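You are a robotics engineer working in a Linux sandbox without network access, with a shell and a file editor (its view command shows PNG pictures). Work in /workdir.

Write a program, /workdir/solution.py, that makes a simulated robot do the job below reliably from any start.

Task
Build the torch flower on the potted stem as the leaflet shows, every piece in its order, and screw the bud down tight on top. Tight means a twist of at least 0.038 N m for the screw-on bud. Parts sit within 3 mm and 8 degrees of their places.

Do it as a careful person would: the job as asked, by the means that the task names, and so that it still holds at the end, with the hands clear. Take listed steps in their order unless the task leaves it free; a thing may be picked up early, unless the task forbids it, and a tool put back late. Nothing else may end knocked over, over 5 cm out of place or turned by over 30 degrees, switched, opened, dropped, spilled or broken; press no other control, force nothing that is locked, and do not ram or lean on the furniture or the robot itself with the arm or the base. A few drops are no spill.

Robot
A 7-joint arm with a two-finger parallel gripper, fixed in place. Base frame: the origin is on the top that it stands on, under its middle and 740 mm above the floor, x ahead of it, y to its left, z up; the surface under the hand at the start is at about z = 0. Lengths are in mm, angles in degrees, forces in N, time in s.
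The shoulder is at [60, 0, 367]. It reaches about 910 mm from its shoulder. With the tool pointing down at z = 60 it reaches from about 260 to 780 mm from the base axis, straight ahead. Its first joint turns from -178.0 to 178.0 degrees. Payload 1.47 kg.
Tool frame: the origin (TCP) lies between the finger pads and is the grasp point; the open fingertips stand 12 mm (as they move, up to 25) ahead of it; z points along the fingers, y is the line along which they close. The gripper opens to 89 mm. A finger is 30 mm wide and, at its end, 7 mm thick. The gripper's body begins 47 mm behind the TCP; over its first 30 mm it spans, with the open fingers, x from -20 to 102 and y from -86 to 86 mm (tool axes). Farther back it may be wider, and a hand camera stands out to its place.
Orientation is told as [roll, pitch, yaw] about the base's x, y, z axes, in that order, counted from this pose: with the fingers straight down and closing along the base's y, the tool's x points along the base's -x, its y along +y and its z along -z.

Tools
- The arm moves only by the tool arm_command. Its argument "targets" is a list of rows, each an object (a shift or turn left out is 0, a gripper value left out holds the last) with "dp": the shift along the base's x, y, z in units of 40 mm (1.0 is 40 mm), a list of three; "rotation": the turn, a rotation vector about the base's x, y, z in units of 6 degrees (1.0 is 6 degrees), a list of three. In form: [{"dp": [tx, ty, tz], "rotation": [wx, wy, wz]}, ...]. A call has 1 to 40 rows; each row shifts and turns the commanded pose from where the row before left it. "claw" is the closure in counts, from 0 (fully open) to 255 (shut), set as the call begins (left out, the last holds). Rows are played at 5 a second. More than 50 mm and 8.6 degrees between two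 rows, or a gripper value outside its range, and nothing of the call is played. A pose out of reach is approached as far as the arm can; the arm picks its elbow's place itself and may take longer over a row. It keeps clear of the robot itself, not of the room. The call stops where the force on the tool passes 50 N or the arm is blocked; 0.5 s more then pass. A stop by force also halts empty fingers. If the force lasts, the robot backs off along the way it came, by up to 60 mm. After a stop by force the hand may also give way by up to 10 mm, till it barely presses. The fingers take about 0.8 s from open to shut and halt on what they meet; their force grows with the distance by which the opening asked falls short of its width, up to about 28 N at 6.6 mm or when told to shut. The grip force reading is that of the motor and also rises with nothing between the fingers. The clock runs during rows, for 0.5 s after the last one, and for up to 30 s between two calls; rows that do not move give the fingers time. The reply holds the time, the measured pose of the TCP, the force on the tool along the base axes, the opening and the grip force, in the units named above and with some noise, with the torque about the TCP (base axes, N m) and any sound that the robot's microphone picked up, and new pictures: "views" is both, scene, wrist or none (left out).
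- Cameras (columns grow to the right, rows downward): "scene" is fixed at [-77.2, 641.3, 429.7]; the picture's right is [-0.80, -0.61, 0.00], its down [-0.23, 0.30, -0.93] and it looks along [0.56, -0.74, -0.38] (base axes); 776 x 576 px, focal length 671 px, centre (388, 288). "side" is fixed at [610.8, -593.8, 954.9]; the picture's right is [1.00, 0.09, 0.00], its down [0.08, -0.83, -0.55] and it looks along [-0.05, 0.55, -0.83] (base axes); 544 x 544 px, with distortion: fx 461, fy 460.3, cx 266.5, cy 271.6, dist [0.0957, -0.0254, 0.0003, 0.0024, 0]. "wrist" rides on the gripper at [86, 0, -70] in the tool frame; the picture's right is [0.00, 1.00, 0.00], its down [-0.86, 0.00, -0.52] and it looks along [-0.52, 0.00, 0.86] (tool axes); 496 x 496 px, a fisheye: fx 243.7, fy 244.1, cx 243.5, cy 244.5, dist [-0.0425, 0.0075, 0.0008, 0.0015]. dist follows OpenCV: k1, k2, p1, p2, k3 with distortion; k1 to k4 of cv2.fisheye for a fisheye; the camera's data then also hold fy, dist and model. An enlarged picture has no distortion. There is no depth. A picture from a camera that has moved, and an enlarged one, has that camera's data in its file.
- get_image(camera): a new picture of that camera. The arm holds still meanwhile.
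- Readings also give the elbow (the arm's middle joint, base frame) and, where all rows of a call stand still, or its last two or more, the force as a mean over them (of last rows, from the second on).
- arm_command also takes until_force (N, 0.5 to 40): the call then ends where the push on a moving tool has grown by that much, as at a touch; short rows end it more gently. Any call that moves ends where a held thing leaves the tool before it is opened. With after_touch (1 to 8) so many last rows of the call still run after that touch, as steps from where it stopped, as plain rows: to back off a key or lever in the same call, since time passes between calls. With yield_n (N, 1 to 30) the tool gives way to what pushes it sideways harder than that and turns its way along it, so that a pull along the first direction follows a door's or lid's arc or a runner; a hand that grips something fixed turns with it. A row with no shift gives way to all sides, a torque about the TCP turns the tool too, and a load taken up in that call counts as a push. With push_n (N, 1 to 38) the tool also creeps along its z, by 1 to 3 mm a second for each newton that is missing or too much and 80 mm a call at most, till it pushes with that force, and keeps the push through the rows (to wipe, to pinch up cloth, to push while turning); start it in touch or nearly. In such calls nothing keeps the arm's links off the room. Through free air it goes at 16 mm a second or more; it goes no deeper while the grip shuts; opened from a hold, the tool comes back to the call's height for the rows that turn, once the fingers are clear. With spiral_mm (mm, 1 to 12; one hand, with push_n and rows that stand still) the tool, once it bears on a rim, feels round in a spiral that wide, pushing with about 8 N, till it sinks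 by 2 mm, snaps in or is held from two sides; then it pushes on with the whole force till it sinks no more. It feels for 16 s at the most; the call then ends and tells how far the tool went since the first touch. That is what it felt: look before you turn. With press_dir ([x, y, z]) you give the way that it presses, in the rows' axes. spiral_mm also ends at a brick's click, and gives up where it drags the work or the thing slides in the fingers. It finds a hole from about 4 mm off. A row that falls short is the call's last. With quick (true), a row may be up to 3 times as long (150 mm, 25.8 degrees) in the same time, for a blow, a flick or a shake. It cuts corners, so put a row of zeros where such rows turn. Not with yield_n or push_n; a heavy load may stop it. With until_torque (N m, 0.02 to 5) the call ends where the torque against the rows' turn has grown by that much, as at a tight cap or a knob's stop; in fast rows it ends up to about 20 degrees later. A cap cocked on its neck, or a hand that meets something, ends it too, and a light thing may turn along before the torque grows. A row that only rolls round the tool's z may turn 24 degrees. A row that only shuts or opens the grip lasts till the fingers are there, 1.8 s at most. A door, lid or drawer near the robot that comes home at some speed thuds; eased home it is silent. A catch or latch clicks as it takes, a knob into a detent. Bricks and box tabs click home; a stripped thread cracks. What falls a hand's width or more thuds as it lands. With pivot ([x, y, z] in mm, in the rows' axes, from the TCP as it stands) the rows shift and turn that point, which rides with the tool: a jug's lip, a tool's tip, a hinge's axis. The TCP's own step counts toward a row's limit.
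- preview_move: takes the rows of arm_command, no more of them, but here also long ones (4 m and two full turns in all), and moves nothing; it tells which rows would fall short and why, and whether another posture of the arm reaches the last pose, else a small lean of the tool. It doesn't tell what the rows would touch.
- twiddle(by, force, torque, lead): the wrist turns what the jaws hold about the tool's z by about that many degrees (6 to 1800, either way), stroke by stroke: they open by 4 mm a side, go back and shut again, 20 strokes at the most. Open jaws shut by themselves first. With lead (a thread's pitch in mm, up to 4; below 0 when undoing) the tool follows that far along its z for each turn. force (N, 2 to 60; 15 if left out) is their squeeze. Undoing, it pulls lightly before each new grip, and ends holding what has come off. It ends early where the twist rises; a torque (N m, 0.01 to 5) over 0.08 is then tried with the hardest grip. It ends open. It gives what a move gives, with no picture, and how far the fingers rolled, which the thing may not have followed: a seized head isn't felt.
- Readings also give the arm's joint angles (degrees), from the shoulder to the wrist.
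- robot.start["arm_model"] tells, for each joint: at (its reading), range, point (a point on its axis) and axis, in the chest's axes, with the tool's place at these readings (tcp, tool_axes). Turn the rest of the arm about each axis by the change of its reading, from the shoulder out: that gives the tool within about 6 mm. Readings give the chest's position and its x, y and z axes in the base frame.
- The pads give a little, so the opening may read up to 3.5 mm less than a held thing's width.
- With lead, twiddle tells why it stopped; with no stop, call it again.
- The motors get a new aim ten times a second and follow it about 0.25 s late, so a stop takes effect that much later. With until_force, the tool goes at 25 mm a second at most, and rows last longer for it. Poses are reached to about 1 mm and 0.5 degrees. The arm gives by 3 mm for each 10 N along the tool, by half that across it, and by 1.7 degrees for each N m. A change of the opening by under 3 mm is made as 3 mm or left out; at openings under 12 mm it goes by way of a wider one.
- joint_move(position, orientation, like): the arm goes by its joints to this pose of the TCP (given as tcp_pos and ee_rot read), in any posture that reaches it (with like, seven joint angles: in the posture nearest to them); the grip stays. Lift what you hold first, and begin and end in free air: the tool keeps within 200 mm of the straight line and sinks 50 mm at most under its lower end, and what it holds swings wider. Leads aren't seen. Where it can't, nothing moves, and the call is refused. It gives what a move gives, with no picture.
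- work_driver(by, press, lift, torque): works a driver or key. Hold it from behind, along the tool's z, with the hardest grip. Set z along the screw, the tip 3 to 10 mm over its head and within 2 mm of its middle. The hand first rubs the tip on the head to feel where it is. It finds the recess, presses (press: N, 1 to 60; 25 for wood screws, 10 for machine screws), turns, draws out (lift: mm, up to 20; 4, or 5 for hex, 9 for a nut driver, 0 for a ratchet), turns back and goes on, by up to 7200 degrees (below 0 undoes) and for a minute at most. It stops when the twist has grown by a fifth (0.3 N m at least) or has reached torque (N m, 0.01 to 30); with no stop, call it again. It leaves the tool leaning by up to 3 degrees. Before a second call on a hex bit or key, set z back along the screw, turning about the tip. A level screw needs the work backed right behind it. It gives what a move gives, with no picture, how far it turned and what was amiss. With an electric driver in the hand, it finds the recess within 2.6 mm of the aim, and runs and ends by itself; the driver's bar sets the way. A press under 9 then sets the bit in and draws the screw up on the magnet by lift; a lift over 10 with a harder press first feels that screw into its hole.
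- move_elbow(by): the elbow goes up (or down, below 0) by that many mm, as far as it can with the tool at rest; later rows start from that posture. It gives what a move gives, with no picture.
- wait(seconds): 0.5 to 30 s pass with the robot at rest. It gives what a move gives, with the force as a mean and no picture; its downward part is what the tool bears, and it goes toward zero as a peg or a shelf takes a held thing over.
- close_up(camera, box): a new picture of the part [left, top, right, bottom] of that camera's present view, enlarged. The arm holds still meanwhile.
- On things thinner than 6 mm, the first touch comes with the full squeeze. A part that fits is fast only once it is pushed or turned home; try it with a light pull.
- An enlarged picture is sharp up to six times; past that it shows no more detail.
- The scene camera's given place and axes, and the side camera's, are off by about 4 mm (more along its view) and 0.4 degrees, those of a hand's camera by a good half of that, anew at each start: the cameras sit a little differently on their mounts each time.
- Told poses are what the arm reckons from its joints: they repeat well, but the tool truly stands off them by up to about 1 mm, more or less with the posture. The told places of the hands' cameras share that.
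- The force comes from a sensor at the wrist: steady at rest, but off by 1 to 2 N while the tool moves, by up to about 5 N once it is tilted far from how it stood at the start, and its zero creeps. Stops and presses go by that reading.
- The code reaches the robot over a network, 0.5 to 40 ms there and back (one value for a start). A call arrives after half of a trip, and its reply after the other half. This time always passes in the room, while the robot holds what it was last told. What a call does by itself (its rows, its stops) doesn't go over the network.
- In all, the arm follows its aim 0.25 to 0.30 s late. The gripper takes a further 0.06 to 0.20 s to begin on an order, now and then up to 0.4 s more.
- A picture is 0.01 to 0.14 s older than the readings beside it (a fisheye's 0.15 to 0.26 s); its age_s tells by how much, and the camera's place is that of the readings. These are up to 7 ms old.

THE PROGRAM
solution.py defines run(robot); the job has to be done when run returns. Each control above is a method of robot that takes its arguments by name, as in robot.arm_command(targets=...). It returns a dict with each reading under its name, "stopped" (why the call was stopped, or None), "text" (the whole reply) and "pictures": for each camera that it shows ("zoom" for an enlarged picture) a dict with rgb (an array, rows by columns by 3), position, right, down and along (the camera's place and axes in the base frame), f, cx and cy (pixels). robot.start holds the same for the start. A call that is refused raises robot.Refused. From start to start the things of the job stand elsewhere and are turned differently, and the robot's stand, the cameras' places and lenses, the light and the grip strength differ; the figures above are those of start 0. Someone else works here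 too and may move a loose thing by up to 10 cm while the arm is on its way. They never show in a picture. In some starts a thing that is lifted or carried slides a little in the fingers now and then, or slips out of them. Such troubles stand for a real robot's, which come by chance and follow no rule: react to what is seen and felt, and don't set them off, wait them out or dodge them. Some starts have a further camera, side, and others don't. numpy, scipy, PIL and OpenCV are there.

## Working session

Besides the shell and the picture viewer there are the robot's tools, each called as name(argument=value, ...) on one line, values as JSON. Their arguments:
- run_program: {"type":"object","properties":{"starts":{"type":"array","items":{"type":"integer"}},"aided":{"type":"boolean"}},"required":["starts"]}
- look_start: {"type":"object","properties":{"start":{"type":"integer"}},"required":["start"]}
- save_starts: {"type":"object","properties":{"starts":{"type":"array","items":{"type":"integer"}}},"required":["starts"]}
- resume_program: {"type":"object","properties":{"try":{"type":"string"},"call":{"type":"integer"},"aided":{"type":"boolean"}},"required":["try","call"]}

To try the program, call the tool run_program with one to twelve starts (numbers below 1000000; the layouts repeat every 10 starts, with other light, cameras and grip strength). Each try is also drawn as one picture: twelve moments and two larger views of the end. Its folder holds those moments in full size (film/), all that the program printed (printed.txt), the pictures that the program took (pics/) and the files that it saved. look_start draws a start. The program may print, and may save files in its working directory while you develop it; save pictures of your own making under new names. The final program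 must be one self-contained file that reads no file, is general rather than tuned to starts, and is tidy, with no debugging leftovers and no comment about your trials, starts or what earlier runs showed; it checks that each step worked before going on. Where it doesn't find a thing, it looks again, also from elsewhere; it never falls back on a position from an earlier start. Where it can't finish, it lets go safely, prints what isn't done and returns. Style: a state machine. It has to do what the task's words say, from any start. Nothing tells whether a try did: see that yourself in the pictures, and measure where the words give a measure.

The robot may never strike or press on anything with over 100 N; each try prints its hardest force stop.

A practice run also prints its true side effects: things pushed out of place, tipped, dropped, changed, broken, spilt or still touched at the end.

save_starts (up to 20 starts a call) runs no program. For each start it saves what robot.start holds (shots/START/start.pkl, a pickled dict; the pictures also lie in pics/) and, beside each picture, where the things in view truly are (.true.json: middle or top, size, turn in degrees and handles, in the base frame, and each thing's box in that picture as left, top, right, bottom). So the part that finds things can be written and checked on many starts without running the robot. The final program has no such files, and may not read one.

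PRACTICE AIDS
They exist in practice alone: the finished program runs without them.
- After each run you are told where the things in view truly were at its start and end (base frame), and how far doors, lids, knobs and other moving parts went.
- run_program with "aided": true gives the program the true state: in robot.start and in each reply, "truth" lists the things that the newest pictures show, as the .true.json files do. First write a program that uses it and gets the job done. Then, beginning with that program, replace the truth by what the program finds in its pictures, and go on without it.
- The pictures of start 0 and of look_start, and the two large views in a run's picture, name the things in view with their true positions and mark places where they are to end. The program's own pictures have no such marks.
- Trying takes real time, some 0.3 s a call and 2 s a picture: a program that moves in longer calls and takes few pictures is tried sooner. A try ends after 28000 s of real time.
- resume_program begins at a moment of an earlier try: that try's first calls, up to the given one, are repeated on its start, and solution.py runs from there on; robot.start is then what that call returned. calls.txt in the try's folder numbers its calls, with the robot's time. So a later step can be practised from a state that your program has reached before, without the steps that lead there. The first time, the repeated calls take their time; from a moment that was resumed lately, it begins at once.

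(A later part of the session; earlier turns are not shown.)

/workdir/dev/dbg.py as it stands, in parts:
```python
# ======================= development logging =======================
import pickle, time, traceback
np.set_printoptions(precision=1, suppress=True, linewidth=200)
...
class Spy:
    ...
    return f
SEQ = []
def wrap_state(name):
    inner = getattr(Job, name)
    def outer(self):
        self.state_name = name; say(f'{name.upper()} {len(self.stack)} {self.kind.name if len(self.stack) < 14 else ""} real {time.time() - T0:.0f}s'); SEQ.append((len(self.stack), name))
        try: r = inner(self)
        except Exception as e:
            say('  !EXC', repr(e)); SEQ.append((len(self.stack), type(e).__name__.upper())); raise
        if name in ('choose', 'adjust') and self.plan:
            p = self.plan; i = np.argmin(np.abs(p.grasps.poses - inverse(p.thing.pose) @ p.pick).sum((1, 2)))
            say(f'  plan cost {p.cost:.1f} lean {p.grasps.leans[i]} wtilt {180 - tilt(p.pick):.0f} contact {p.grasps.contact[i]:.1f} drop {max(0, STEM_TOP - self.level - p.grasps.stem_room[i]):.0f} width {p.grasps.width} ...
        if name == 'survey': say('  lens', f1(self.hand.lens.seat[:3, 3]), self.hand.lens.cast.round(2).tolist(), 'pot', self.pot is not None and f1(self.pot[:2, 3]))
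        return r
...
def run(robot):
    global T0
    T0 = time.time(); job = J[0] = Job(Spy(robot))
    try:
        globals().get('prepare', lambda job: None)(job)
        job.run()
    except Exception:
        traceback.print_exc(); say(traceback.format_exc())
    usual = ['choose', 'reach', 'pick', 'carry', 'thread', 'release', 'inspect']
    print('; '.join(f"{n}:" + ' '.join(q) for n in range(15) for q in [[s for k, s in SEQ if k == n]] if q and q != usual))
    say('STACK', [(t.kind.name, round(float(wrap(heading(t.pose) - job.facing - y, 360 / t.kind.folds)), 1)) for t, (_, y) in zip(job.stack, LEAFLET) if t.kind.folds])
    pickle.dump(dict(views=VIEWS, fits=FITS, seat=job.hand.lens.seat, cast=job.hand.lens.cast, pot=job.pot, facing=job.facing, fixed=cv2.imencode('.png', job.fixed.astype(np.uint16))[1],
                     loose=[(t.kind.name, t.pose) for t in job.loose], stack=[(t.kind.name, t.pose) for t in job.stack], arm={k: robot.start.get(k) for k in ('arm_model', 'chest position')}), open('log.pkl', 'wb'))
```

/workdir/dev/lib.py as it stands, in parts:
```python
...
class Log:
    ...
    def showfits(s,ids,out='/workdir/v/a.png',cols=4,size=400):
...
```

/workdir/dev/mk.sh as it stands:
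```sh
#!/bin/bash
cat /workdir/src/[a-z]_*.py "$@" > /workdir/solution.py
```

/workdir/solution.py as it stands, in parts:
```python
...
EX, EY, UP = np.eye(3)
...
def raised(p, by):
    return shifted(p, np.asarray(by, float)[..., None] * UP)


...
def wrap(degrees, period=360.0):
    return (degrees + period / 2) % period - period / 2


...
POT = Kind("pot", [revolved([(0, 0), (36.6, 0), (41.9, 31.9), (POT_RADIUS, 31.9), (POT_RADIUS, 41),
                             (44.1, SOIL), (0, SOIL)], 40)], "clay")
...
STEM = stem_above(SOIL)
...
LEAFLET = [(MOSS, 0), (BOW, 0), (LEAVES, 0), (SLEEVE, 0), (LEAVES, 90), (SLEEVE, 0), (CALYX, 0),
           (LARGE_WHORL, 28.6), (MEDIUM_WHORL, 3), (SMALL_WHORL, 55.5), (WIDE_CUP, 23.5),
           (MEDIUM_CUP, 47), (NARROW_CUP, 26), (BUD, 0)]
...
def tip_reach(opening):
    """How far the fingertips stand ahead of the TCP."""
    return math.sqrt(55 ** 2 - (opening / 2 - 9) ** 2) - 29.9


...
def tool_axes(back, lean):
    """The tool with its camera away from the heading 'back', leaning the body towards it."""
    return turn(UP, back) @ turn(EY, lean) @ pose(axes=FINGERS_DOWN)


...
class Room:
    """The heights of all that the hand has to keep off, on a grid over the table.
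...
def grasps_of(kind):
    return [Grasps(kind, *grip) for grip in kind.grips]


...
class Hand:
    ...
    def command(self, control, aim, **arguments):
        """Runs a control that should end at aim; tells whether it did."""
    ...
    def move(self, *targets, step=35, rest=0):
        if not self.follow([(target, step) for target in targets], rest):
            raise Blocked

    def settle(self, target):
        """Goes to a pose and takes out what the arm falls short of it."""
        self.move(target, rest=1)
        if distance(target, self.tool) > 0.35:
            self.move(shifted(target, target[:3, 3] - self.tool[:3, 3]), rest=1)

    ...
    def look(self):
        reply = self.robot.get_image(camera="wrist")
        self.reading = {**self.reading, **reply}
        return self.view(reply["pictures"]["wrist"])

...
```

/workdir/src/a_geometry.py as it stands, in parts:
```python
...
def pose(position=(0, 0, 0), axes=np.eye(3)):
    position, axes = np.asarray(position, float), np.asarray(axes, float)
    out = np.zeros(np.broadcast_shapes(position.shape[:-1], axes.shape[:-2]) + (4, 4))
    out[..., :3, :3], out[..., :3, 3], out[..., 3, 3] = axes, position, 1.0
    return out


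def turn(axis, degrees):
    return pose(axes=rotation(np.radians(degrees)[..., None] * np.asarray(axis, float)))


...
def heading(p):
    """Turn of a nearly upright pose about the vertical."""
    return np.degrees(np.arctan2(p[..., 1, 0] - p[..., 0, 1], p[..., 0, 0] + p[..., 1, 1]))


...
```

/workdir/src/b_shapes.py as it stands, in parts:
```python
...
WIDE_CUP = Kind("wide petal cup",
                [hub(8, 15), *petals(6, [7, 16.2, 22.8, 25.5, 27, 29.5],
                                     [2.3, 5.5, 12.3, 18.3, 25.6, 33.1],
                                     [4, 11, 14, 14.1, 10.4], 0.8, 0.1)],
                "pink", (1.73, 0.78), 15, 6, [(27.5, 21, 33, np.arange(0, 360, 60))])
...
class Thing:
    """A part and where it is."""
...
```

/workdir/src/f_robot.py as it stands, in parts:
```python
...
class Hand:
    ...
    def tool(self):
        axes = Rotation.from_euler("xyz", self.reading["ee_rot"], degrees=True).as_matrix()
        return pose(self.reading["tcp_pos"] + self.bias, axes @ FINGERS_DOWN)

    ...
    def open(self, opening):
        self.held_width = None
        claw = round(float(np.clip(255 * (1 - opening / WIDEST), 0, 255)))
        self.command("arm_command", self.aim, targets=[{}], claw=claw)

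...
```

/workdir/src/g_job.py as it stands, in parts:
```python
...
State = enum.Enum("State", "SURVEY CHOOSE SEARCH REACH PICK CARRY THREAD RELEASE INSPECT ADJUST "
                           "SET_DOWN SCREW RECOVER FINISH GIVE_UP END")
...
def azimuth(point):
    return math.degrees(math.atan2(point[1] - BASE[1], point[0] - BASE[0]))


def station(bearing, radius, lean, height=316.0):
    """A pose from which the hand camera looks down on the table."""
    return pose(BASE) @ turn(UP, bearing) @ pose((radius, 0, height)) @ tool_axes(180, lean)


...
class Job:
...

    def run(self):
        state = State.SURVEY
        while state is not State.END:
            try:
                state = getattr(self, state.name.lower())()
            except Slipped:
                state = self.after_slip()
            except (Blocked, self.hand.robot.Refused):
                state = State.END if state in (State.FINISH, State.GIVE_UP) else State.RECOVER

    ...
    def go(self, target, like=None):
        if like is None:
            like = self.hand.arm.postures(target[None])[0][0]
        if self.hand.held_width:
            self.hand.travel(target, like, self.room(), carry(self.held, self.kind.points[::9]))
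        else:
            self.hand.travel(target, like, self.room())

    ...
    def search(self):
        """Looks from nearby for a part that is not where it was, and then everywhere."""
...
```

```bash
cd /workdir && cat > dev/lg.py <<'EOF'
import sys,re,glob
f=sorted(glob.glob(f'/workdir/runs/{sys.argv[1]}*'))[-1]+'/log.txt'
a=sys.argv[2] if len(sys.argv)>2 else '.'; b=sys.argv[3] if len(sys.argv)>3 else 'ZZZ'; calls=len(sys.argv)>4
on=False; out=[]; cur=''
for l in open(f):
    l=l.rstrip()
    if on and re.search(b,l): break
    if re.search(a,l): on=True
    if not on: continue
    l=re.sub(r' joints allow a turn.*| mean force: \[[^]]*\]|\'targets\': |\'position\': |, \'like\': \[[^]]*\]|\'| real \d+s|; the commanded pose.*','',l)
    l=l.replace('the force on the tool changed by as much as was asked','force').replace('until_force: ','uf').replace('stopped in ','').replace(', ',',')
    if l.startswith('   c'):
        if not calls and ' ! ' not in l: continue
        if not (calls and sys.argv[4]=='j'): l=re.sub(r' \[-?\d+(,-?\d+){6}\]','',l)
    m=re.match(r'  fit#\d+ (.*?) (\d\.\d\d) ',l)
    if m and out:
        p=re.match(r'  fit#\d+ (.*?) (\d\.\d\d) ',out[-1])
        if p and p.group(1)==m.group(1):
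            if float(m.group(2))>float(p.group(2)): out[-1]=l
            continue
    out.append(l[:190])
s=''
for l in out:
    if re.match(r'[A-Z_]+ \d',l):
        s+=('\n'+l if l.startswith('CHOOSE') else ' |'+l.split()[0])
    else: s+='\n'+l
print(s)
EOF
python dev/lg.py 011 "CHOOSE 3" | grep -v "^  lens" | cut -c1-150 | awk 'length>0' | head -150
```

```text
CHOOSE 3 stem sleeve
  plan cost 4.9 lean -45 wtilt 45 contact 9.7 drop 0 width 13.7 pick [351.6,-253.3,48.7] |REACH
  fit#308 stem sleeve 1.00 moved [0.3,0.9,0.2] 0.5deg err[-0.8,0.7,-0.0] tilt 0.9/0 |PICK |CARRY
  fit#309 stem sleeve 0.92 moved [0.7,-1.1,2.0] 5.2deg err[-2.1,1.5,-0.6] tilt 5.6/4
  fit#310 stem 1.00 moved [0.4,0.1,-0.3] 0.0deg err[-1.5,0.5] |THREAD
   c658 711s arm_c {10,uf4.0} [278.2,-386.8,264.9] F [-0.1,1.5,0.9] T 0.06 w 12.4 ! row 7: force
  fit#311 stem sleeve 0.95 moved [0.2,-0.3,0.1] 0.2deg err[-2.5,1.5,-0.3] tilt 0.2/1
   c664 717s arm_c {10,uf4.0} [279.7,-386.9,264.9] F [-0.2,1.4,1.0] T 0.04 w 12.4 ! row 7: force
  fit#312 stem sleeve 0.93 moved [0.1,-0.2,0.0] 0.3deg err[-1.4,1.3,-0.8] tilt 0.5/2 |RELEASE |INSPECT
  fit#313 stem sleeve 0.90 moved [0.1,0.3,-1.3] 1.9deg err[-1.4,0.7,-1.3] tilt 0.4/0
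CHOOSE 4 leaf pair
  plan cost 4.4 lean -45 wtilt 23 contact 11.5 drop 0 width 16 pick [455.3,22.0,43.3] |REACH
  fit#314 leaf pair 0.96 moved [0.1,0.3,-0.1] 0.3deg err[-1.1,-0.1,0.1] tilt 23.4/23 |PICK |CARRY
  fit#315 leaf pair 0.81 moved [0.1,1.2,0.7] 3.6deg err[-0.7,1.2,0.4] tilt 1.4/0 yawerr 0.3
  fit#325 stem 1.00 moved [0.3,0.3,-0.4] 0.0deg err[-1.3,0.8] |THREAD
   c699 768s arm_c {31,uf5} [276.2,-387.1,252.1] F [-0.1,2.0,1.0] T 0.0 w 15.7 ! row 3: force |RELEASE |INSPECT
  fit#326 leaf pair 0.94 moved [-0.4,-0.8,-0.4] 0.9deg err[-1.7,0.0,-0.3] tilt 0.0/0 yawerr -0.4
CHOOSE 5 stem sleeve
  plan cost 9.5 lean -15 wtilt 15 contact 5.2 drop 55 width 13.7 pick [485.0,-241.1,32.1] |REACH
  fit#327 stem sleeve 0.54 moved [0.1,-0.3,0.0] 0.2deg err[-1.1,0.2,-0.6] tilt 0.3/0 |SEARCH
  found stem sleeve 0.90 [482.7,-232.4,7.5] err[-1.3,0.6,-0.5] tilt 0.3/0  0.3s
CHOOSE 5 stem sleeve
  plan cost 10.0 lean 10 wtilt 10 contact 3.8 drop 58 width 13.7 pick [486.4,-242.9,31.2] |REACH
  fit#330 stem sleeve 1.00 moved [0.0,0.4,0.0] 0.3deg err[-1.3,1.0,-0.5] tilt 0.1/0 |PICK |CARRY
  fit#331 stem sleeve 1.00 moved [0.0,0.5,0.2] 0.9deg err[-0.9,0.6,-0.3] tilt 0.5/1
  fit#332 stem 0.96 moved [-0.2,-0.8,0.0] 0.0deg err[-1.4,0.0] |THREAD |RELEASE |INSPECT
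  fit#333 stem sleeve 0.84 moved [-0.3,-0.3,-0.3] 4.3deg err[-0.7,-0.3,-0.3] tilt 3.9/0
CHOOSE 6 calyx
  plan cost 10.0 lean -28 wtilt 28 contact 2.7 drop 0 width 16 pick [308.4,-157.7,53.0] |REACH
  fit#334 calyx 1.00 moved [-0.1,0.5,-0.1] 0.4deg err[-1.5,2.6,-0.4] tilt 0.5/0 yawerr 0.3 |PICK |CARRY
  fit#335 calyx 1.00 moved [0.2,-0.1,0.5] 2.0deg err[-2.7,-0.2,-0.1] tilt 1.4/2 yawerr 1.2
  fit#336 stem 1.00 moved [-0.1,0.1,-0.2] 0.0deg err[-1.6,0.1] |THREAD
   c774 865s arm_c {20,uf5} [276.1,-385.5,260.9] F [0.3,1.4,0.4] T 0.06 w 15.1 ! row 3: force |RELEASE |INSPECT
  fit#339 calyx 0.97 moved [0.1,-0.0,-0.7] 11.5deg err[-3.5,-0.9,-0.7] tilt 0.4/0 yawerr 1.0 |ADJUST
  plan cost 9.2 lean -36 wtilt 36 contact 3.1 drop 0 width 16 pick [273.5,-389.6,157.1] |RELEASE |INSPECT
  fit#340 calyx 0.96 moved [0.8,0.2,-1.1] 6.4deg err[-3.8,1.3,-1.1] tilt 0.8/0 yawerr 0.9 |ADJUST
  plan cost 9.2 lean -36 wtilt 36 contact 3.1 drop 0 width 16 pick [271.6,-389.0,157.1] |RELEASE |INSPECT
  fit#341 calyx 0.95 moved [-0.2,0.9,-0.5] 8.0deg err[-3.8,1.0,-0.5] tilt 0.4/0 yawerr 1.5 |ADJUST
  plan cost 9.2 lean -36 wtilt 36 contact 3.1 drop 0 width 16 pick [271.7,-389.1,157.1] |RELEASE |INSPECT
  fit#342 calyx 0.96 moved [0.5,0.7,-0.6] 5.4deg err[-4.0,0.8,-0.6] tilt 0.4/0 yawerr 0.9
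CHOOSE 7 large whorl
  plan cost 5.0 lean 38 wtilt 38 contact 6.2 drop 0 width 16 pick [412.9,-718.4,52.0] |REACH
  fit#343 large whorl 0.98 moved [-0.1,1.2,-0.3] 0.2deg err[-0.4,3.8,-1.1] tilt 0.2/0 yawerr 0.5 |PICK
   c833 948s arm_c {15,uf4.0} [413.0,-717.1,54.3] F [0.5,0.7,0.4] T -0.09 w 25.1 ! row 15: force |CARRY
  fit#344 large whorl 1.00 moved [0.0,0.0,-1.1] 0.2deg err[-3.8,-1.2,-1.3] tilt 0.2/0 yawerr 0.8
  fit#345 stem 0.78 moved [0.2,0.0,-0.1] 0.0deg err[-1.3,0.2] |THREAD |RELEASE |INSPECT
  fit#346 large whorl 0.98 moved [0.2,-0.0,-0.3] 0.3deg err[-4.1,-0.9,0.2] tilt 0.2/0 yawerr 0.4
CHOOSE 8 medium whorl
  plan cost 5.1 lean 30 wtilt 30 contact 5.6 drop 0 width 16 pick [419.1,-583.5,52.9] |REACH
  fit#347 medium whorl 0.97 moved [-0.4,0.9,0.5] 0.1deg err[-0.8,2.4,-0.6] tilt 0.0/0 yawerr 0.6 |PICK |CARRY
  fit#348 medium whorl 1.00 moved [-0.1,-0.1,0.3] 4.0deg err[-0.5,-3.0,0.1] tilt 1.1/1 yawerr 0.4
  fit#349 stem 0.49 moved [0.2,-0.3,0.0] 0.0deg err[-1.1,-0.1] |SET_DOWN
   c878 1019s arm_c {12,uf4.0} [418.8,-582.7,59.4] F [-0.3,1.8,-0.2] T -0.13 w 15.9 ! row 12: force |SURVEY
  found medium whorl 1.00 [423.8,-583.0,25.7] err[-1.2,2.0,-0.3] tilt 0.1/0 yawerr 0.5 1.7s
CHOOSE 8 medium whorl
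  plan cost 5.4 lean 30 wtilt 30 contact 5.2 drop 0 width 16 pick [424.5,-579.4,54.0] |REACH
  fit#355 medium whorl 0.98 moved [-0.9,0.7,0.6] 0.4deg err[-2.0,2.7,0.2] tilt 0.4/0 yawerr 0.4 |PICK |CARRY
  fit#356 medium whorl 1.00 moved [-0.1,-0.0,-0.0] 5.3deg err[1.6,1.0,0.5] tilt 1.3/1 yawerr 0.5
  fit#357 stem 0.19 moved [0.1,0.0,0.0] 0.0deg err[-1.2,0.2] |SET_DOWN |SURVEY
  found medium whorl 1.00 [423.0,-583.2,25.4] err[-1.0,1.8,-0.6] tilt 0.1/0 yawerr 0.8 2.0s
CHOOSE 8 medium whorl
  plan cost 5.7 lean -28 wtilt 28 contact 5.7 drop 0 width 16 pick [420.6,-583.5,53.5] |REACH
  fit#363 medium whorl 1.00 moved [-0.5,1.3,-0.8] 0.5deg err[-1.4,3.2,-1.3] tilt 0.4/0 yawerr 0.9 |PICK |CARRY
  fit#364 medium whorl 1.00 moved [0.2,-0.2,1.3] 2.2deg err[-2.5,-1.2,0.2] tilt 0.3/1 yawerr 0.9
  fit#365 stem 0.98 moved [0.1,-0.2,-0.0] 0.0deg err[-1.3,-0.1] |THREAD
   c1089 1204s arm_c {20,uf5} [277.9,-385.4,259.5] F [-0.1,1.9,0.0] T 0.06 w 15.9 ! row 3: force |RELEASE |INSPECT
  fit#366 medium whorl 0.96 moved [-0.9,-0.1,-0.5] 0.7deg err[-3.1,-2.2,-0.0] tilt 0.3/0 yawerr 0.6
CHOOSE 9 small whorl
  plan cost 6.7 lean 30 wtilt 30 contact 3.8 drop 0 width 16 pick [262.7,-758.9,53.9] |REACH
  fit#367 small whorl 0.97 moved [0.1,1.1,0.2] 0.2deg err[-0.3,0.6,-0.7] tilt 0.2/0 yawerr 0.7 |PICK |CARRY
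  fit#368 small whorl 0.98 moved [0.3,-0.1,0.1] 1.4deg err[-0.6,-0.1,-1.0] tilt 0.5/0 yawerr 1.3
  fit#369 stem 0.33 moved [0.1,0.1,-0.1] 0.0deg err[-1.2,-0.0] |SET_DOWN |SURVEY
   !REFUSED joint_move {[-106.8,376.3,316.1]} it found no way there; nothing moved
  found small whorl 1.00 [263.8,-757.4,28.5] err[-0.2,-0.4,-0.5] tilt 0.6/0 yawerr 0.9 1.4s
CHOOSE 9 small whorl
  plan cost 8.5 lean -45 wtilt 44 contact 3.7 drop 0 width 16 pick [257.0,-755.0,53.7] |REACH
  fit#375 small whorl 0.88 moved [-0.8,0.9,-0.6] 1.2deg err[-1.0,0.5,-1.0] tilt 0.4/0 yawerr 0.0 |PICK
   c1214 1328s arm_c {15,uf4.0} [255.4,-753.4,54.8] F [0.5,1.2,0.3] T -0.16 w 24.8 ! row 15: force |CARRY
  fit#376 small whorl 0.95 moved [0.0,-0.6,1.0] 5.0deg err[-0.8,-1.0,-0.2] tilt 1.1/1 yawerr 0.9
  fit#377 stem 1.00 moved [-0.2,0.7,-0.2] 0.0deg err[-1.5,0.6] |THREAD |RELEASE |INSPECT
  fit#378 small whorl 0.94 moved [0.2,0.2,-1.4] 0.6deg err[-1.3,-0.2,-1.4] tilt 0.5/0 yawerr 0.7
CHOOSE 10 wide petal cup
  plan cost 1.9 lean 0 wtilt 1 contact 12.0 drop 0 width 55.0 pick [316.6,-570.9,57.3] |REACH
  fit#379 wide petal cup 0.92 moved [-1.0,0.2,-0.1] 0.7deg err[-1.4,0.2,-1.3] tilt 0.6/0 yawerr 0.6 |PICK |CARRY
  fit#387 wide petal cup 0.62 moved [0.3,-0.5,-1.9] 1.3deg err[-1.2,-1.1,-6.0] tilt 30.9/5
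  fit#390 stem 0.97 moved [0.1,-0.1,-0.0] 0.0deg err[-1.4,0.4] |THREAD
   c1256 1385s arm_c {10,uf4.0} [267.4,-383.5,277.4] F [0.1,2.1,0.6] T -0.15 w 45.6 ! row 10: force
   c1257 1386s arm_c {15,uf5} [267.4,-383.5,277.3] F [0.1,1.6,0.0] T -0.14 w 45.6 ! row 3: force |RELEASE |INSPECT
  fit#395 wide petal cup 0.48 moved [-1.1,2.1,1.9] 12.5deg err[207.5,158.5,181.5] tilt 6.1/0 yawerr 27.1 |SEARCH
  found wide petal cup NONE 0.1s
CHOOSE 10 wide petal cup
  plan cost 1.9 lean 0 wtilt 1 contact 12.0 drop 0 width 55.0 pick [315.7,-570.7,57.1] |SEARCH |SURVEY
  found wide petal cup 0.97 [65.3,-538.9,15.5] err[-0.7,0.1,-1.5] tilt 0.4/0 yawerr 1.4 1.9s
CHOOSE 10 wide petal cup
  plan cost 1.9 lean 0 wtilt 0 contact 12.0 drop 0 width 55.0 pick [65.5,-538.9,38.9] |REACH
  fit#406 wide petal cup 0.97 moved [0.0,0.7,0.3] 1.8deg err[-0.6,0.8,-1.2] tilt 1.0/0 yawerr 0.3 |PICK |CARRY
  fit#408 wide petal cup 0.61 moved [5.2,0.2,0.2] 6.2deg err[4.6,0.7,-7.0] tilt 6.0/1 yawerr 4.8
  fit#417 stem 0.91 moved [0.6,-0.3,-0.1] 0.0deg err[-0.8,0.2] |THREAD
   c1378 1499s arm_c {14,uf5} [274.7,-383.2,277.3] F [-0.5,1.9,0.7] T 0.01 w 45.1 ! row 2: force |RELEASE |INSPECT
  fit#420 wide petal cup 0.53 moved [-0.3,0.5,-5.8] 8.6deg err[18.9,-3.3,-14.3] tilt 5.8/87 yawerr 18.4 |ADJUST
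   c1391 1519s arm_c {15,uf4.0} [276.7,-383.3,252.3] F [0.4,1.8,0.8] T -0.02 w 67.2 ! row 5: force
  plan cost 1.9 lean 0 wtilt 0 contact 12.0 drop 0 width 55.0 pick [275.2,-382.8,219.9] |INSPECT
  fit#430 wide petal cup 0.60 moved [0.6,-0.7,-0.2] 2.4deg err[19.5,-4.0,-14.4] tilt 5.7/87 yawerr 26.2 |ADJUST
  plan cost 1.9 lean 0 wtilt 0 contact 12.0 drop 0 width 55.0 pick [274.0,-377.0,219.9] |INSPECT
  fit#441 wide petal cup 0.59 moved [1.3,1.4,0.7] 8.9deg err[19.8,-4.5,-10.7] tilt 1.1/64 yawerr 8.6
CHOOSE 11 medium petal cup
  plan cost 1.8 lean 0 wtilt 0 contact 13.0 drop 0 width 47.0 pick [231.3,-588.0,59.5] |REACH
  fit#448 medium petal cup 0.95 moved [0.0,0.2,-0.3] 0.6deg err[-0.5,0.3,-0.5] tilt 0.4/0 yawerr 0.4 |PICK |CARRY
   c1423 1570s joint {[238.3,-346.0,303.4]} [251.3,-457.2,324.3] F [0.8,2.2,0.3] T -0.01 w 31.3 ! the held thing left the tool
  !EXC Blocked() |RECOVER
  !EXC Slipped() |SEARCH
  found medium petal cup NONE 0.1s
CHOOSE 11 medium petal cup
  plan cost 1.8 lean 0 wtilt 0 contact 13.0 drop 0 width 47.0 pick [231.4,-587.8,59.2] |SEARCH |SURVEY
STACK [(ribbon bow,0.0),(leaf pair,-5.4),(leaf pair,-0.9),(calyx,5.4),(large whorl,0.3),(medium whorl,0.7),(small whorl,-0.3),(wide petal cup,-0.4)]
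```

```bash
cd /workdir && python dev/lg.py 011 "PICK 1" "SEARCH" c | cut -c1-150; grep -n "^PICK 1\|^ADJUST\|^CARRY 1[01]" runs/011_start33/log.txt | head -20; python dev/lg.py 011 "ADJUST 2" "CHOOSE 3" c | cut -c1-150 | head -32; python - <<'EOF'
exec(open('/workdir/dev/lib.py').read())
L=Log('011')
for i in [304,305,306,307,339,340,341,342]: f=L.fits[i]; print(i,f['kind'],heading(f['pose']).round(1),heading(f['guess']).round(1),f['pose'][:3,3])
L.showfits([102,105,112,119,260,268,387,408],size=390)
EOF
```

```text
 |PICK
   c149 157s arm_c {2} [296.8,-254.3,79.9] F [-0.2,1.1,0.5] T 0.09 w 35.9
   c150 158s arm_c {2} [297.1,-255.1,80.9] F [-0.1,1.2,0.6] T 0.1 w 35.9
   c151 162s arm_c {15,uf4.0} [268.7,-240.9,48.3] F [-0.2,0.9,0.3] T 0.07 w 35.9
   c152 163s arm_c {1,claw: 255} [268.7,-240.9,48.3] F [-0.2,0.9,0.4] T 0.08 w 14.0
   c153 164s arm_c {1,claw: 152} [268.7,-240.9,48.3] F [-0.1,0.8,0.4] T 0.07 w 35.9
   c154 166s arm_c {4} [298.0,-253.8,80.3] F [-0.3,1.2,0.1] T 0.09 w 35.9
96:PICK 1 ribbon bow real 110s
130:PICK 1 ribbon bow real 128s
202:PICK 1 ribbon bow real 192s
610:ADJUST 2 leaf pair real 359s
628:ADJUST 2 leaf pair real 369s
646:ADJUST 2 leaf pair real 376s
841:ADJUST 6 calyx real 474s
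859:ADJUST 6 calyx real 483s
877:ADJUST 6 calyx real 491s
1194:PICK 10 wide petal cup real 758s
1200:CARRY 10 wide petal cup real 761s
1291:PICK 10 wide petal cup real 827s
1297:CARRY 10 wide petal cup real 829s
1336:ADJUST 10 wide petal cup real 845s
1360:ADJUST 10 wide petal cup real 855s
1392:PICK 11 medium petal cup real 891s
1398:CARRY 11 medium petal cup real 893s
 |ADJUST
   c594 616s arm_c {1,claw: 183} [234.1,-426.4,296.1] F [-0.1,1.3,-0.1] T 0.1 w 25.7
   c595 617s joint {[290.1,-419.0,296.8]} [290.0,-418.7,296.7] F [0.3,1.6,0.4] T 0.06 w 25.7
   c596 619s arm_c {7} [289.6,-418.8,124.7] F [0.1,1.1,0.2] T 0.05 w 25.7
   c597 620s arm_c {2} [289.6,-418.9,125.1] F [0.0,1.3,0.4] T 0.04 w 25.7
   c598 621s arm_c {2} [290.6,-418.8,125.1] F [0.2,1.0,0.2] T 0.05 w 25.7
   c599 625s arm_c {15,uf4.0} [278.4,-390.2,92.1] F [0.3,1.0,0.1] T 0.07 w 25.7
   c600 626s arm_c {1,claw: 255} [278.3,-390.2,92.1] F [0.3,1.1,0.1] T 0.07 w 14.9
   c601 630s arm_c {15,uf6} [282.1,-387.0,92.4] F [2.0,1.4,1.3] T 0.08 w 14.9
  plan cost 5.4 lean -45 wtilt 45 contact 8.7 drop 0 width 16 pick [277.0,-389.5,93.0] |RELEASE
   c602 631s arm_c {1,claw: 183} [281.7,-387.3,92.1] F [0.0,0.8,0.3] T 0.07 w 25.1
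   c603 632s arm_c {4} [309.6,-401.8,123.7] F [-0.2,0.9,0.2] T 0.06 w 25.1 |INSPECT
   c604 634s arm_c {5} [309.7,-401.8,297.1] F [0.2,0.7,0.3] T 0.08 w 25.1
   c605 635s arm_c {4,claw: 0} [303.3,-330.1,296.9] F [-0.2,1.0,0.3] T 0.08 w 88.8
   c607 637s arm_c {5,claw: 0} [246.2,-436.1,296.7] F [0.2,0.9,0.3] T 0.08 w 88.8
  fit#305 leaf pair 0.97 moved [-0.1,-1.1,0.1] 7.9deg err[-1.0,-0.7,0.2] tilt 0.5/0 yawerr 0.4 |ADJUST
   c609 640s arm_c {1,claw: 183} [246.2,-436.0,296.4] F [-0.1,1.0,0.2] T 0.08 w 24.3
   c610 641s joint {[306.7,-405.5,296.8]} [306.8,-405.1,296.5] F [-0.1,1.3,0.6] T 0.09 w 24.3
   c611 643s arm_c {7} [306.3,-405.8,124.9] F [0.3,1.1,0.3] T 0.09 w 24.3
   c612 644s arm_c {2} [306.5,-405.8,125.2] F [-0.1,1.1,0.4] T 0.07 w 24.3
   c613 645s arm_c {2} [306.5,-405.9,125.1] F [-0.1,1.1,0.2] T 0.07 w 24.3
   c614 648s arm_c {15,uf4.0} [281.1,-387.0,91.7] F [-0.3,1.4,0.2] T 0.09 w 24.3
   c615 650s arm_c {1,claw: 255} [281.5,-387.2,91.8] F [0.6,0.7,0.3] T 0.09 w 14.9
   c616 651s arm_c {5,uf6} [280.8,-387.9,92.1] F [0.7,-1.2,1.2] T 0.08 w 14.9
  plan cost 5.4 lean -45 wtilt 45 contact 8.7 drop 0 width 16 pick [280.2,-387.0,93.0] |RELEASE
   c617 652s arm_c {1,claw: 183} [280.8,-387.6,91.7] F [-0.3,1.1,0.1] T 0.06 w 25.1
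   c618 654s arm_c {4} [303.1,-408.7,123.4] F [-0.1,1.2,0.4] T 0.07 w 25.1 |INSPECT
   c619 655s arm_c {5} [303.3,-409.2,296.2] F [-0.1,0.8,-0.2] T 0.05 w 25.1
   c620 656s arm_c {4,claw: 0} [316.0,-338.7,296.6] F [0.2,0.9,0.1] T 0.07 w 88.3
   c622 658s arm_c {5,claw: 0} [233.8,-426.0,296.4] F [-0.3,1.1,0.2] T 0.05 w 88.3
  fit#306 leaf pair 0.96 moved [-0.0,-0.2,0.2] 8.8deg err[-1.9,-0.8,0.3] tilt 0.6/0 yawerr -0.2 |ADJUST
   c624 660s arm_c {1,claw: 183} [233.7,-426.0,296.2] F [-0.3,1.3,0.3] T 0.06 w 25.1
304 leaf pair -52.1 -49.5 [ 274.84 -383.07   63.01]
305 leaf pair -5.6 -13.5 [ 274.04 -383.77   63.06]
306 leaf pair -22.2 -13.5 [ 274.03 -382.9    63.2 ]
307 leaf pair -18.9 -13.5 [ 273.55 -383.37   62.95]
339 calyx 82.0 70.5 [ 274.49 -382.88  122.33]
340 calyx 64.9 58.5 [ 275.16 -382.63  121.88]
341 calyx 66.5 58.5 [ 274.18 -381.97  122.46]
342 calyx 63.9 58.5 [ 274.92 -382.15  122.43]
```

View /workdir/v/a.png

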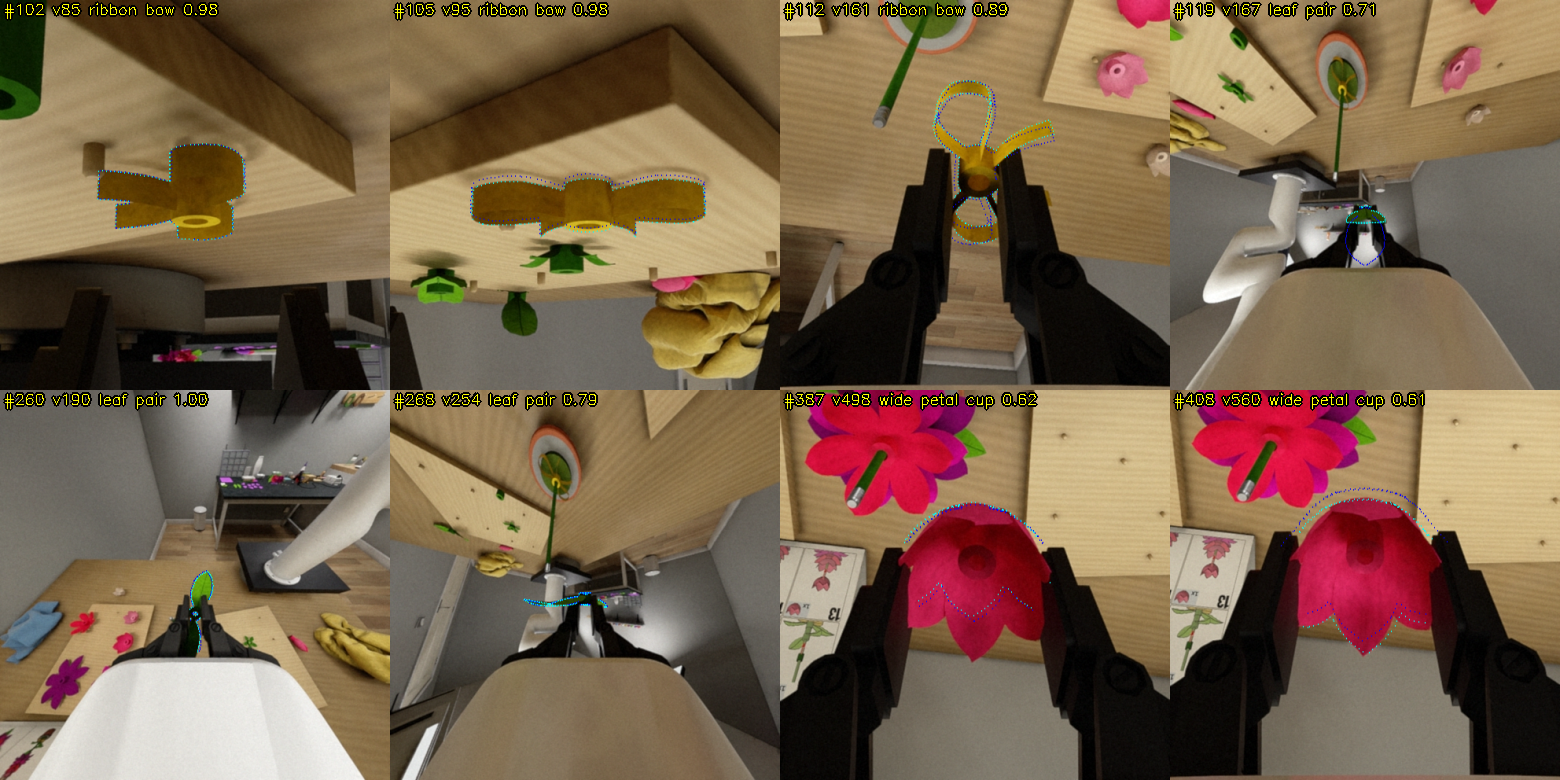

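```bash
cd /workdir && head -3 runs/011_start33/calls.txt; grep -c . runs/011_start33/calls.txt; sed -n '592,596p' runs/011_start33/calls.txt; grep -c REFUSED runs/011_start33/log.txt; python - <<'EOF'
exec(open('/workdir/dev/lib.py').read())
L=Log('011')
for i in [380,407]:
    f=L.fits[i]; t=[t for t in L[f['views'][0]].truth if t['name']==f['kind']][0]; print(f['kind'],f['match'],Thing(WIDE_CUP,f['guess']).middle,t, L[f['views'][0]].tool[:3,3])
L.showfits([261,349,357,369],size=390)
EOF
python dev/lg.py 011 "PICK 11" "SEARCH" c | cut -c1-150
```

```text
1 1.6 s arm_command
2 3.6 s joint_move
3 4.8 s joint_move
1439
592 613.3 s arm_command
593 613.3 s close_up
594 615.8 s arm_command
595 617.1 s joint_move
596 619.1 s arm_command
4
wide petal cup 0.5298191463025872 [ 265.03 -328.32  278.32] {'name': 'wide petal cup', 'centre': [265.0, -328.0, 280.0], 'size': [60.0, 55.0, 34.0], 'yaw': -51.0, 'tilt': 5, 'foot_top_z': [260.0, 301.0]} [ 271.   -327.25  302.26]
wide petal cup 0.5881354867375587 [ 264.35 -328.43  278.83] {'name': 'wide petal cup', 'centre': [265.0, -329.0, 280.0], 'size': [60.0, 55.0, 34.0], 'yaw': -172.0, 'tilt': 1, 'foot_top_z': [262.0, 297.0]} [ 265.23 -328.26  302.81]
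 |PICK
   c1417 1558s arm_c {2} [232.6,-587.7,104.7] F [0.2,1.4,-0.2] T -0.02 w 58.3
   c1418 1560s arm_c {2} [232.4,-587.5,103.6] F [0.1,2.2,0.0] T -0.02 w 58.3
   c1419 1563s arm_c {15,uf4.0} [232.2,-588.3,58.0] F [0.2,2.1,0.0] T -0.02 w 58.3
   c1420 1565s arm_c {1,claw: 255} [232.5,-588.3,58.8] F [-0.2,2.9,2.6] T -0.01 w 39.7
   c1421 1566s arm_c {4,uf12} [232.6,-588.3,72.8] F [0.3,1.6,-0.2] T -0.02 w 39.7 |CARRY
   c1422 1568s arm_c {7} [232.8,-588.2,302.9] F [0.5,2.1,-0.2] T -0.02 w 39.7
   c1423 1570s joint {[238.3,-346.0,303.4]} [251.3,-457.2,324.3] F [0.8,2.2,0.3] T -0.01 w 31.3 ! the held thing left the tool
  !EXC Blocked() |RECOVER
   c1424 1571s arm_c {2} [249.4,-458.6,343.1] F [0.4,1.9,-0.3] T -0.03 w 0.0
  !EXC Slipped()
   c1425 1572s arm_c {1,claw: 86} [249.3,-458.6,342.9] F [0.5,1.9,-0.3] T -0.03 w 58.9
```

View /workdir/v/a.png

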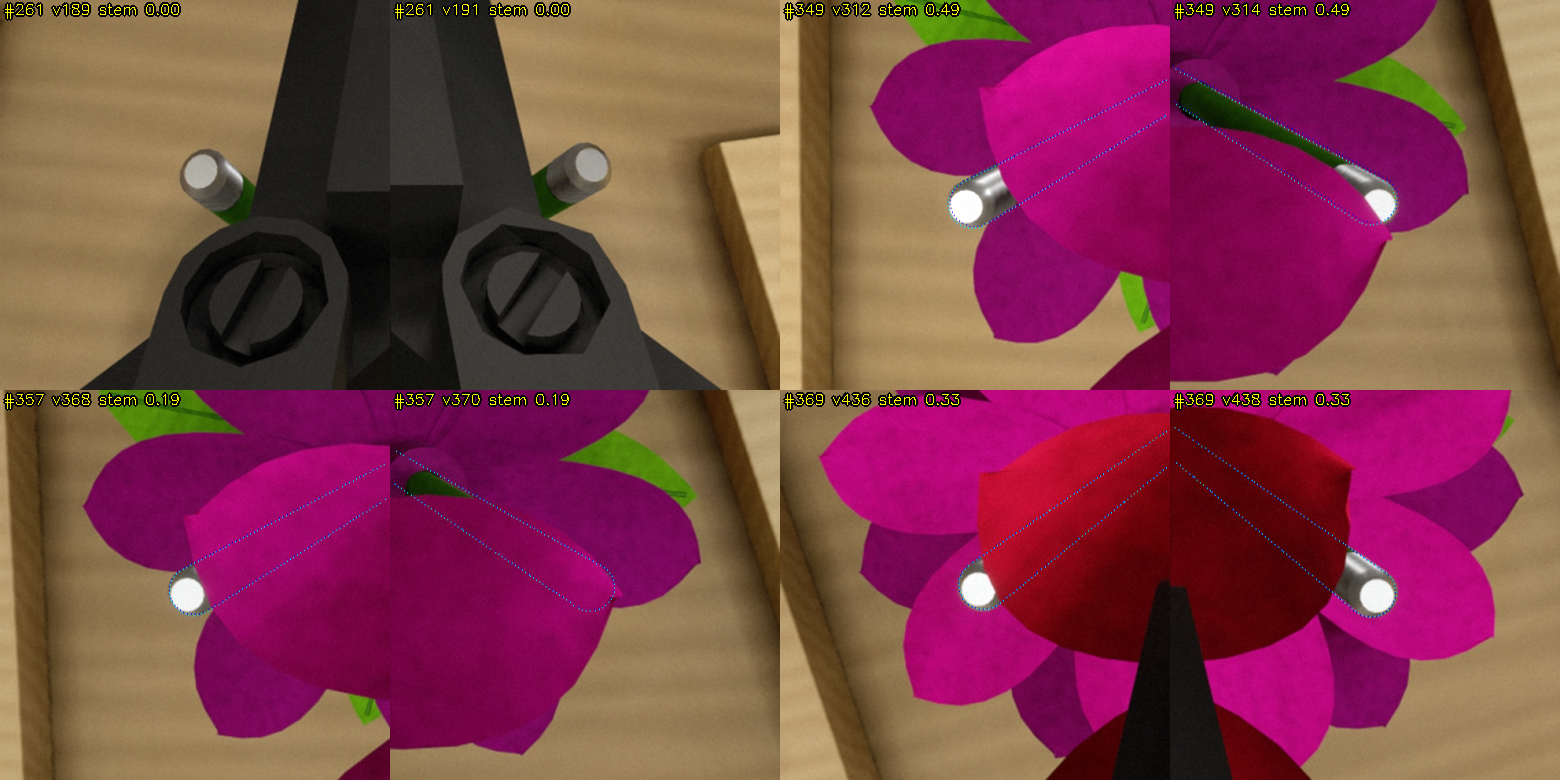

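```bash
cd /workdir && python - <<'EOF'
p='dev/dbg.py'; s=open(p).read()
s=s.replace("import pickle, time, traceback","import pickle, time, traceback, io, zlib, base64")
s=s.replace("SEQ = []\n",'''SEQ = []; SNAPS = []
ALLKINDS = {k.name: k for k in [*(k for k, _ in LEAFLET), POT, STEM]}
def freeze(job):
    class P(pickle.Pickler):
        def persistent_id(s, o):
            if isinstance(o, Kind): return ('kind', o.name)
            if isinstance(o, Spy): return ('robot',)
            if isinstance(o, State): return ('state', o.name)
            if isinstance(o, Grasps): return next(('grasps', k.name, i) for k in (job.plan.thing.kind,) for i, g in enumerate(grasps_of(k)) if g is o)
        def reducer_override(s, o):
            if isinstance(o, type) and o.__module__ == Job.__module__: return (eval, (f'__import__("builtins").CLS["{o.__name__}"]',))
            return NotImplemented
    h = job.hand; keep = h.reading, h.fisheye.rgb, h.fisheye.smooth, h.fisheye.maps
    h.reading = {k: v for k, v in h.reading.items() if k not in ('pictures', 'truth')}; h.fisheye.rgb = h.fisheye.smooth = None; h.fisheye.maps = {}
    b = io.BytesIO(); P(b).dump(job); h.reading, h.fisheye.rgb, h.fisheye.smooth, h.fisheye.maps = keep
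    return zlib.compress(b.getvalue(), 1)
def thaw(data, robot):
    import builtins; builtins.CLS = globals()
    class U(pickle.Unpickler):
        def persistent_load(s, p): return robot if p[0] == 'robot' else ALLKINDS[p[1]] if p[0] == 'kind' else State[p[1]] if p[0] == 'state' else grasps_of(ALLKINDS[p[1]])[min(p[2], len(ALLKINDS[p[1]].grips) - 1)]
    return U(io.BytesIO(zlib.decompress(data))).load()
''')
s=s.replace("SEQ.append((len(self.stack), name))\n","SEQ.append((len(self.stack), name))\n        if name in ('choose', 'adjust', 'screw', 'search', 'thread', 'carry', 'survey'): SNAPS.append((self.hand.robot.n, name, len(self.stack), freeze(self)))\n",1)
old=s[s.index("    T0 = time.time(); job"):s.index("    except Exception:\n        traceback")]
s=s.replace(old,'''    T0 = time.time(); first = State.SURVEY
    if 'RESUME' in globals():
        spy = Spy(robot); spy.n = RESUME[0]; job = J[0] = thaw(base64.b64decode(RESUME[2]), spy); first = State[RESUME[1].upper()]
        for k, v in globals().get('DEFAULTS', {}).items(): job.__dict__.setdefault(k, v)
    else: job = J[0] = Job(Spy(robot))
    try:
        first = globals().get('prepare', lambda job: None)(job) or first
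        job.run(first)
''')
s=s.replace("pickle.dump(dict(views=VIEWS,","pickle.dump(SNAPS, open('snaps.pkl', 'wb'))\n    pickle.dump(dict(views=VIEWS,")
s=s.replace("    def outer(self):\n","    def outer(self):\n        if len(self.stack) >= globals().get('STOP_AT', 99): return State.END\n")
open(p,'w').write(s)
p='src/g_job.py'; s=open(p).read()
s=s.replace("    def run(self):\n        state = State.SURVEY\n","    def run(self, state=State.SURVEY):\n")
open(p,'w').write(s)
EOF
cat > dev/res.py <<'EOF'
# usage: res.py run state nstack [occurrence] [stop_at] [extra files...]  -> builds solution.py that resumes there
import sys,glob,pickle,base64,os
d=sorted(glob.glob(f'/workdir/runs/{sys.argv[1]}*'))[-1]
S=[s for s in pickle.load(open(d+'/snaps.pkl','rb')) if s[1]==sys.argv[2] and s[2]==int(sys.argv[3])]
s=S[int(sys.argv[4]) if len(sys.argv)>4 else 0]
open('/workdir/dev/_res.py','w').write(f"RESUME = ({s[0]}, {s[1]!r}, {base64.b64encode(s[3])!r})\nSTOP_AT = {sys.argv[5] if len(sys.argv)>5 else 99}\n")
os.system('bash /workdir/dev/mk.sh /workdir/dev/dbg.py /workdir/dev/_res.py '+' '.join(sys.argv[6:]))
print('try',os.path.basename(d),'call',s[0],len(S),'occurrences',len(s[3]))
EOF
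cat > dev/x1.py <<'EOF'
def prepare(job):
    h = job.hand; room = Room(job.fixed); T = {}
    def goto(t): job.go(t)
    for b in (-40, -70): goto(station(b, 450, 25)); T.update({t['name']: t for t in h.look().truth})
    def probe(tool, opening):
        h.settle(tool); f0 = h.reading['force'][2]; h.open(0); h.command('arm_command', h.aim, targets=[{}, {}]); r = h.opening, h.reading['force'][2] - f0; h.open(opening); return f'{r[0]:.1f}({r[1]:+.0f})'
    for name, yaws, w in (('wide petal cup', (0, 15, 30), 47), ('medium petal cup', (0, 15, 30), 41), ('narrow petal cup', (0, 9), 34)):
        for y in yaws:
            t = {u['name']: u for u in h.look().truth}.get(name, T[name]); c = np.array(t['centre']); base = c[2] - 17; period = 36 if 'narrow' in name else 60
            back = azimuth(c) + 180 + wrap(t['yaw'] + 90 + y - azimuth(c) - 180, period)
            h.open(72); goto(pose((*c[:2], 110)) @ tool_axes(back, 0))
            print(name, y, [f'{k}:' + probe(pose((*c[:2], base + k + tip_reach(w))) @ tool_axes(back, 0), 72) for k in (31, 27, 23, 19, 15, 11, 7, 3)], {u['name']: (u['centre'], u['yaw']) for u in h.look().truth}.get(name), t['centre'], t['yaw'])
            h.move(raised(h.aim, 70))
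    t = T['ribbon bow']; c = np.array(t['centre']); print(t)
    b = pose((c[0], c[1], 18)) @ turn(UP, t['yaw']) @ pose((0, 0, 0))
    p = T['weighted stem pot']; c = np.array(p['centre']); h.open(30); goto(pose((*c[:2], 300)) @ tool_axes(azimuth(c) + 180, 0))
    print('stem', [f'{k}:' + probe(pose((*c[:2], k + tip_reach(5))) @ tool_axes(azimuth(c) + 180, 0), 20) for k in (235, 233, 230, 227, 224, 220, 215)])
    h.move(raised(h.aim, 50))
    return State.END
EOF
bash dev/mk.sh dev/dbg.py dev/x1.py && python -c "import solution"; python - <<'EOF'
exec(open('/workdir/dev/lib.py').read())
L=Log('011')
L.showfits([380,407,379,448],size=390)
EOF
```

```text
(no output)
```

run_program(starts=[33], aided=true)

```text
start 33: the program ran to its end; ended at 100 s after 79 calls; force stops 0; side effects: torch whorl is still touched; picture: runs/012_start33/film.png
truly, at the start (base frame, mm): weighted stem pot middle [276.0, -383.0, 118.0], turned -162.0 degrees; moss disc middle [226.0, -90.0, 23.0], turned -78.0 degrees; ribbon bow middle [259.0, -240.0, 24.0], turned 154.0 degrees; leaf pair middle [452.0, 20.0, 25.0], turned 51.0 degrees; stem sleeve middle [484.0, -233.0, 8.0], turned 33.0 degrees; leaf pair middle [414.0, -122.0, 26.0], turned 50.0 degrees; stem sleeve middle [347.0, -248.0, 26.0], turned 31.0 degrees; calyx middle [311.0, -157.0, 24.0], turned -78.0 degrees; large whorl middle [418.0, -726.0, 26.0], turned -90.0 degrees; medium whorl middle [423.0, -585.0, 26.0], turned -90.0 degrees; small whorl middle [263.0, -758.0, 29.0], turned -81.0 degrees; wide petal cup middle [320.0, -576.0, 35.0], turned 56.0 degrees; medium petal cup middle [241.0, -582.0, 35.0], turned -87.0 degrees; narrow petal cup middle [129.0, -694.0, 17.0],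 turned -135.0 degrees; screw-on bud middle [309.0, 23.0, 12.0], turned 123.0 degrees; greenery board middle [336.0, -129.0, 13.0], turned -78.0 degrees
truly, at the end (base frame, mm): weighted stem pot middle [276.0, -383.0, 118.0], turned -162.0 degrees; moss disc middle [226.0, -90.0, 23.0], turned -78.0 degrees; ribbon bow middle [259.0, -240.0, 24.0], turned 154.0 degrees; leaf pair middle [452.0, 20.0, 25.0], turned 51.0 degrees; stem sleeve middle [484.0, -233.0, 8.0], turned 33.0 degrees; leaf pair middle [414.0, -122.0, 26.0], turned 50.0 degrees; stem sleeve middle [347.0, -248.0, 26.0], turned 31.0 degrees; calyx middle [311.0, -157.0, 24.0], turned -78.0 degrees; large whorl middle [418.0, -726.0, 26.0], turned -90.0 degrees; medium whorl middle [423.0, -585.0, 26.0], turned -90.0 degrees; small whorl middle [263.0, -758.0, 29.0], turned -81.0 degrees; wide petal cup middle [314.0, -649.0, 36.0], turned 51.0 degrees; medium petal cup middle [241.0, -582.0, 35.0], turned -87.0 degrees; narrow petal cup middle [129.0, -694.0, 17.0], turned -135.0 degrees; screw-on bud middle [309.0, 23.0, 12.0], turned 123.0 degrees; whorl board middle [335.0, -655.0, 13.0], turned -90.0 degrees
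wide petal cup 0 ['31:0.0(-0)', '27:0.0(+0)', '23:0.0(-0)', '19:0.0(+0)', '15:0.0(-0)', '11:0.0(+0)', '7:0.0(-0)', '3:0.0(+0)'] ([336.0, -643.0, 35.0], 58.0) [320.0, -576.0, 35.0] 56.0
Traceback (most recent call last):
  File "solution.py", line 1877, in run
    first = globals().get('prepare', lambda job: None)(job) or first
            ~~~~~~~~~~~~~~~~~~~~~~~~~~~~~~~~~~~~~~~~~~^^^^^
  File "solution.py", line 1898, in prepare
    print(name, y, [f'{k}:' + probe(pose((*c[:2], base + k + tip_reach(w))) @ tool_axes(back, 0), 72) for k in (31, 27, 23, 19, 15, 11, 7, 3)], {u['name']: (u['centre'], u['yaw']) for u in h.look().truth}.get(name), t['centre'], t['yaw'])
                              ~~~~~^^^^^^^^^^^^^^^^^^^^^^^^^^^^^^^^^^^^^^^^^^^^^^^^^^^^^^^^^^^^^^^^^^
  File "solution.py", line 1892, in probe
    h.settle(tool); f0 = h.reading['force'][2]; h.open(0); h.command('arm_command', h.aim, targets=[{}, {}]); r = h.opening, h.reading['force'][2] - f0; h.open(opening); return f'{r[0]:.1f}({r[1]:+.0f})'
    ~~~~~~~~^^^^^^
  File "solution.py", line 1270, in settle
    self.move(shifted(target, target[:3, 3] - self.tool[:3, 3]), rest=1)
    ~~~~~~~~~^^^^^^^^^^^^^^^^^^^^^^^^^^^^^^^^^^^^^^^^^^^^^^^^^^^^^^^^^^^
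  File "solution.py", line 1264, in move
    raise Blocked
<run_path>.Blocked
```

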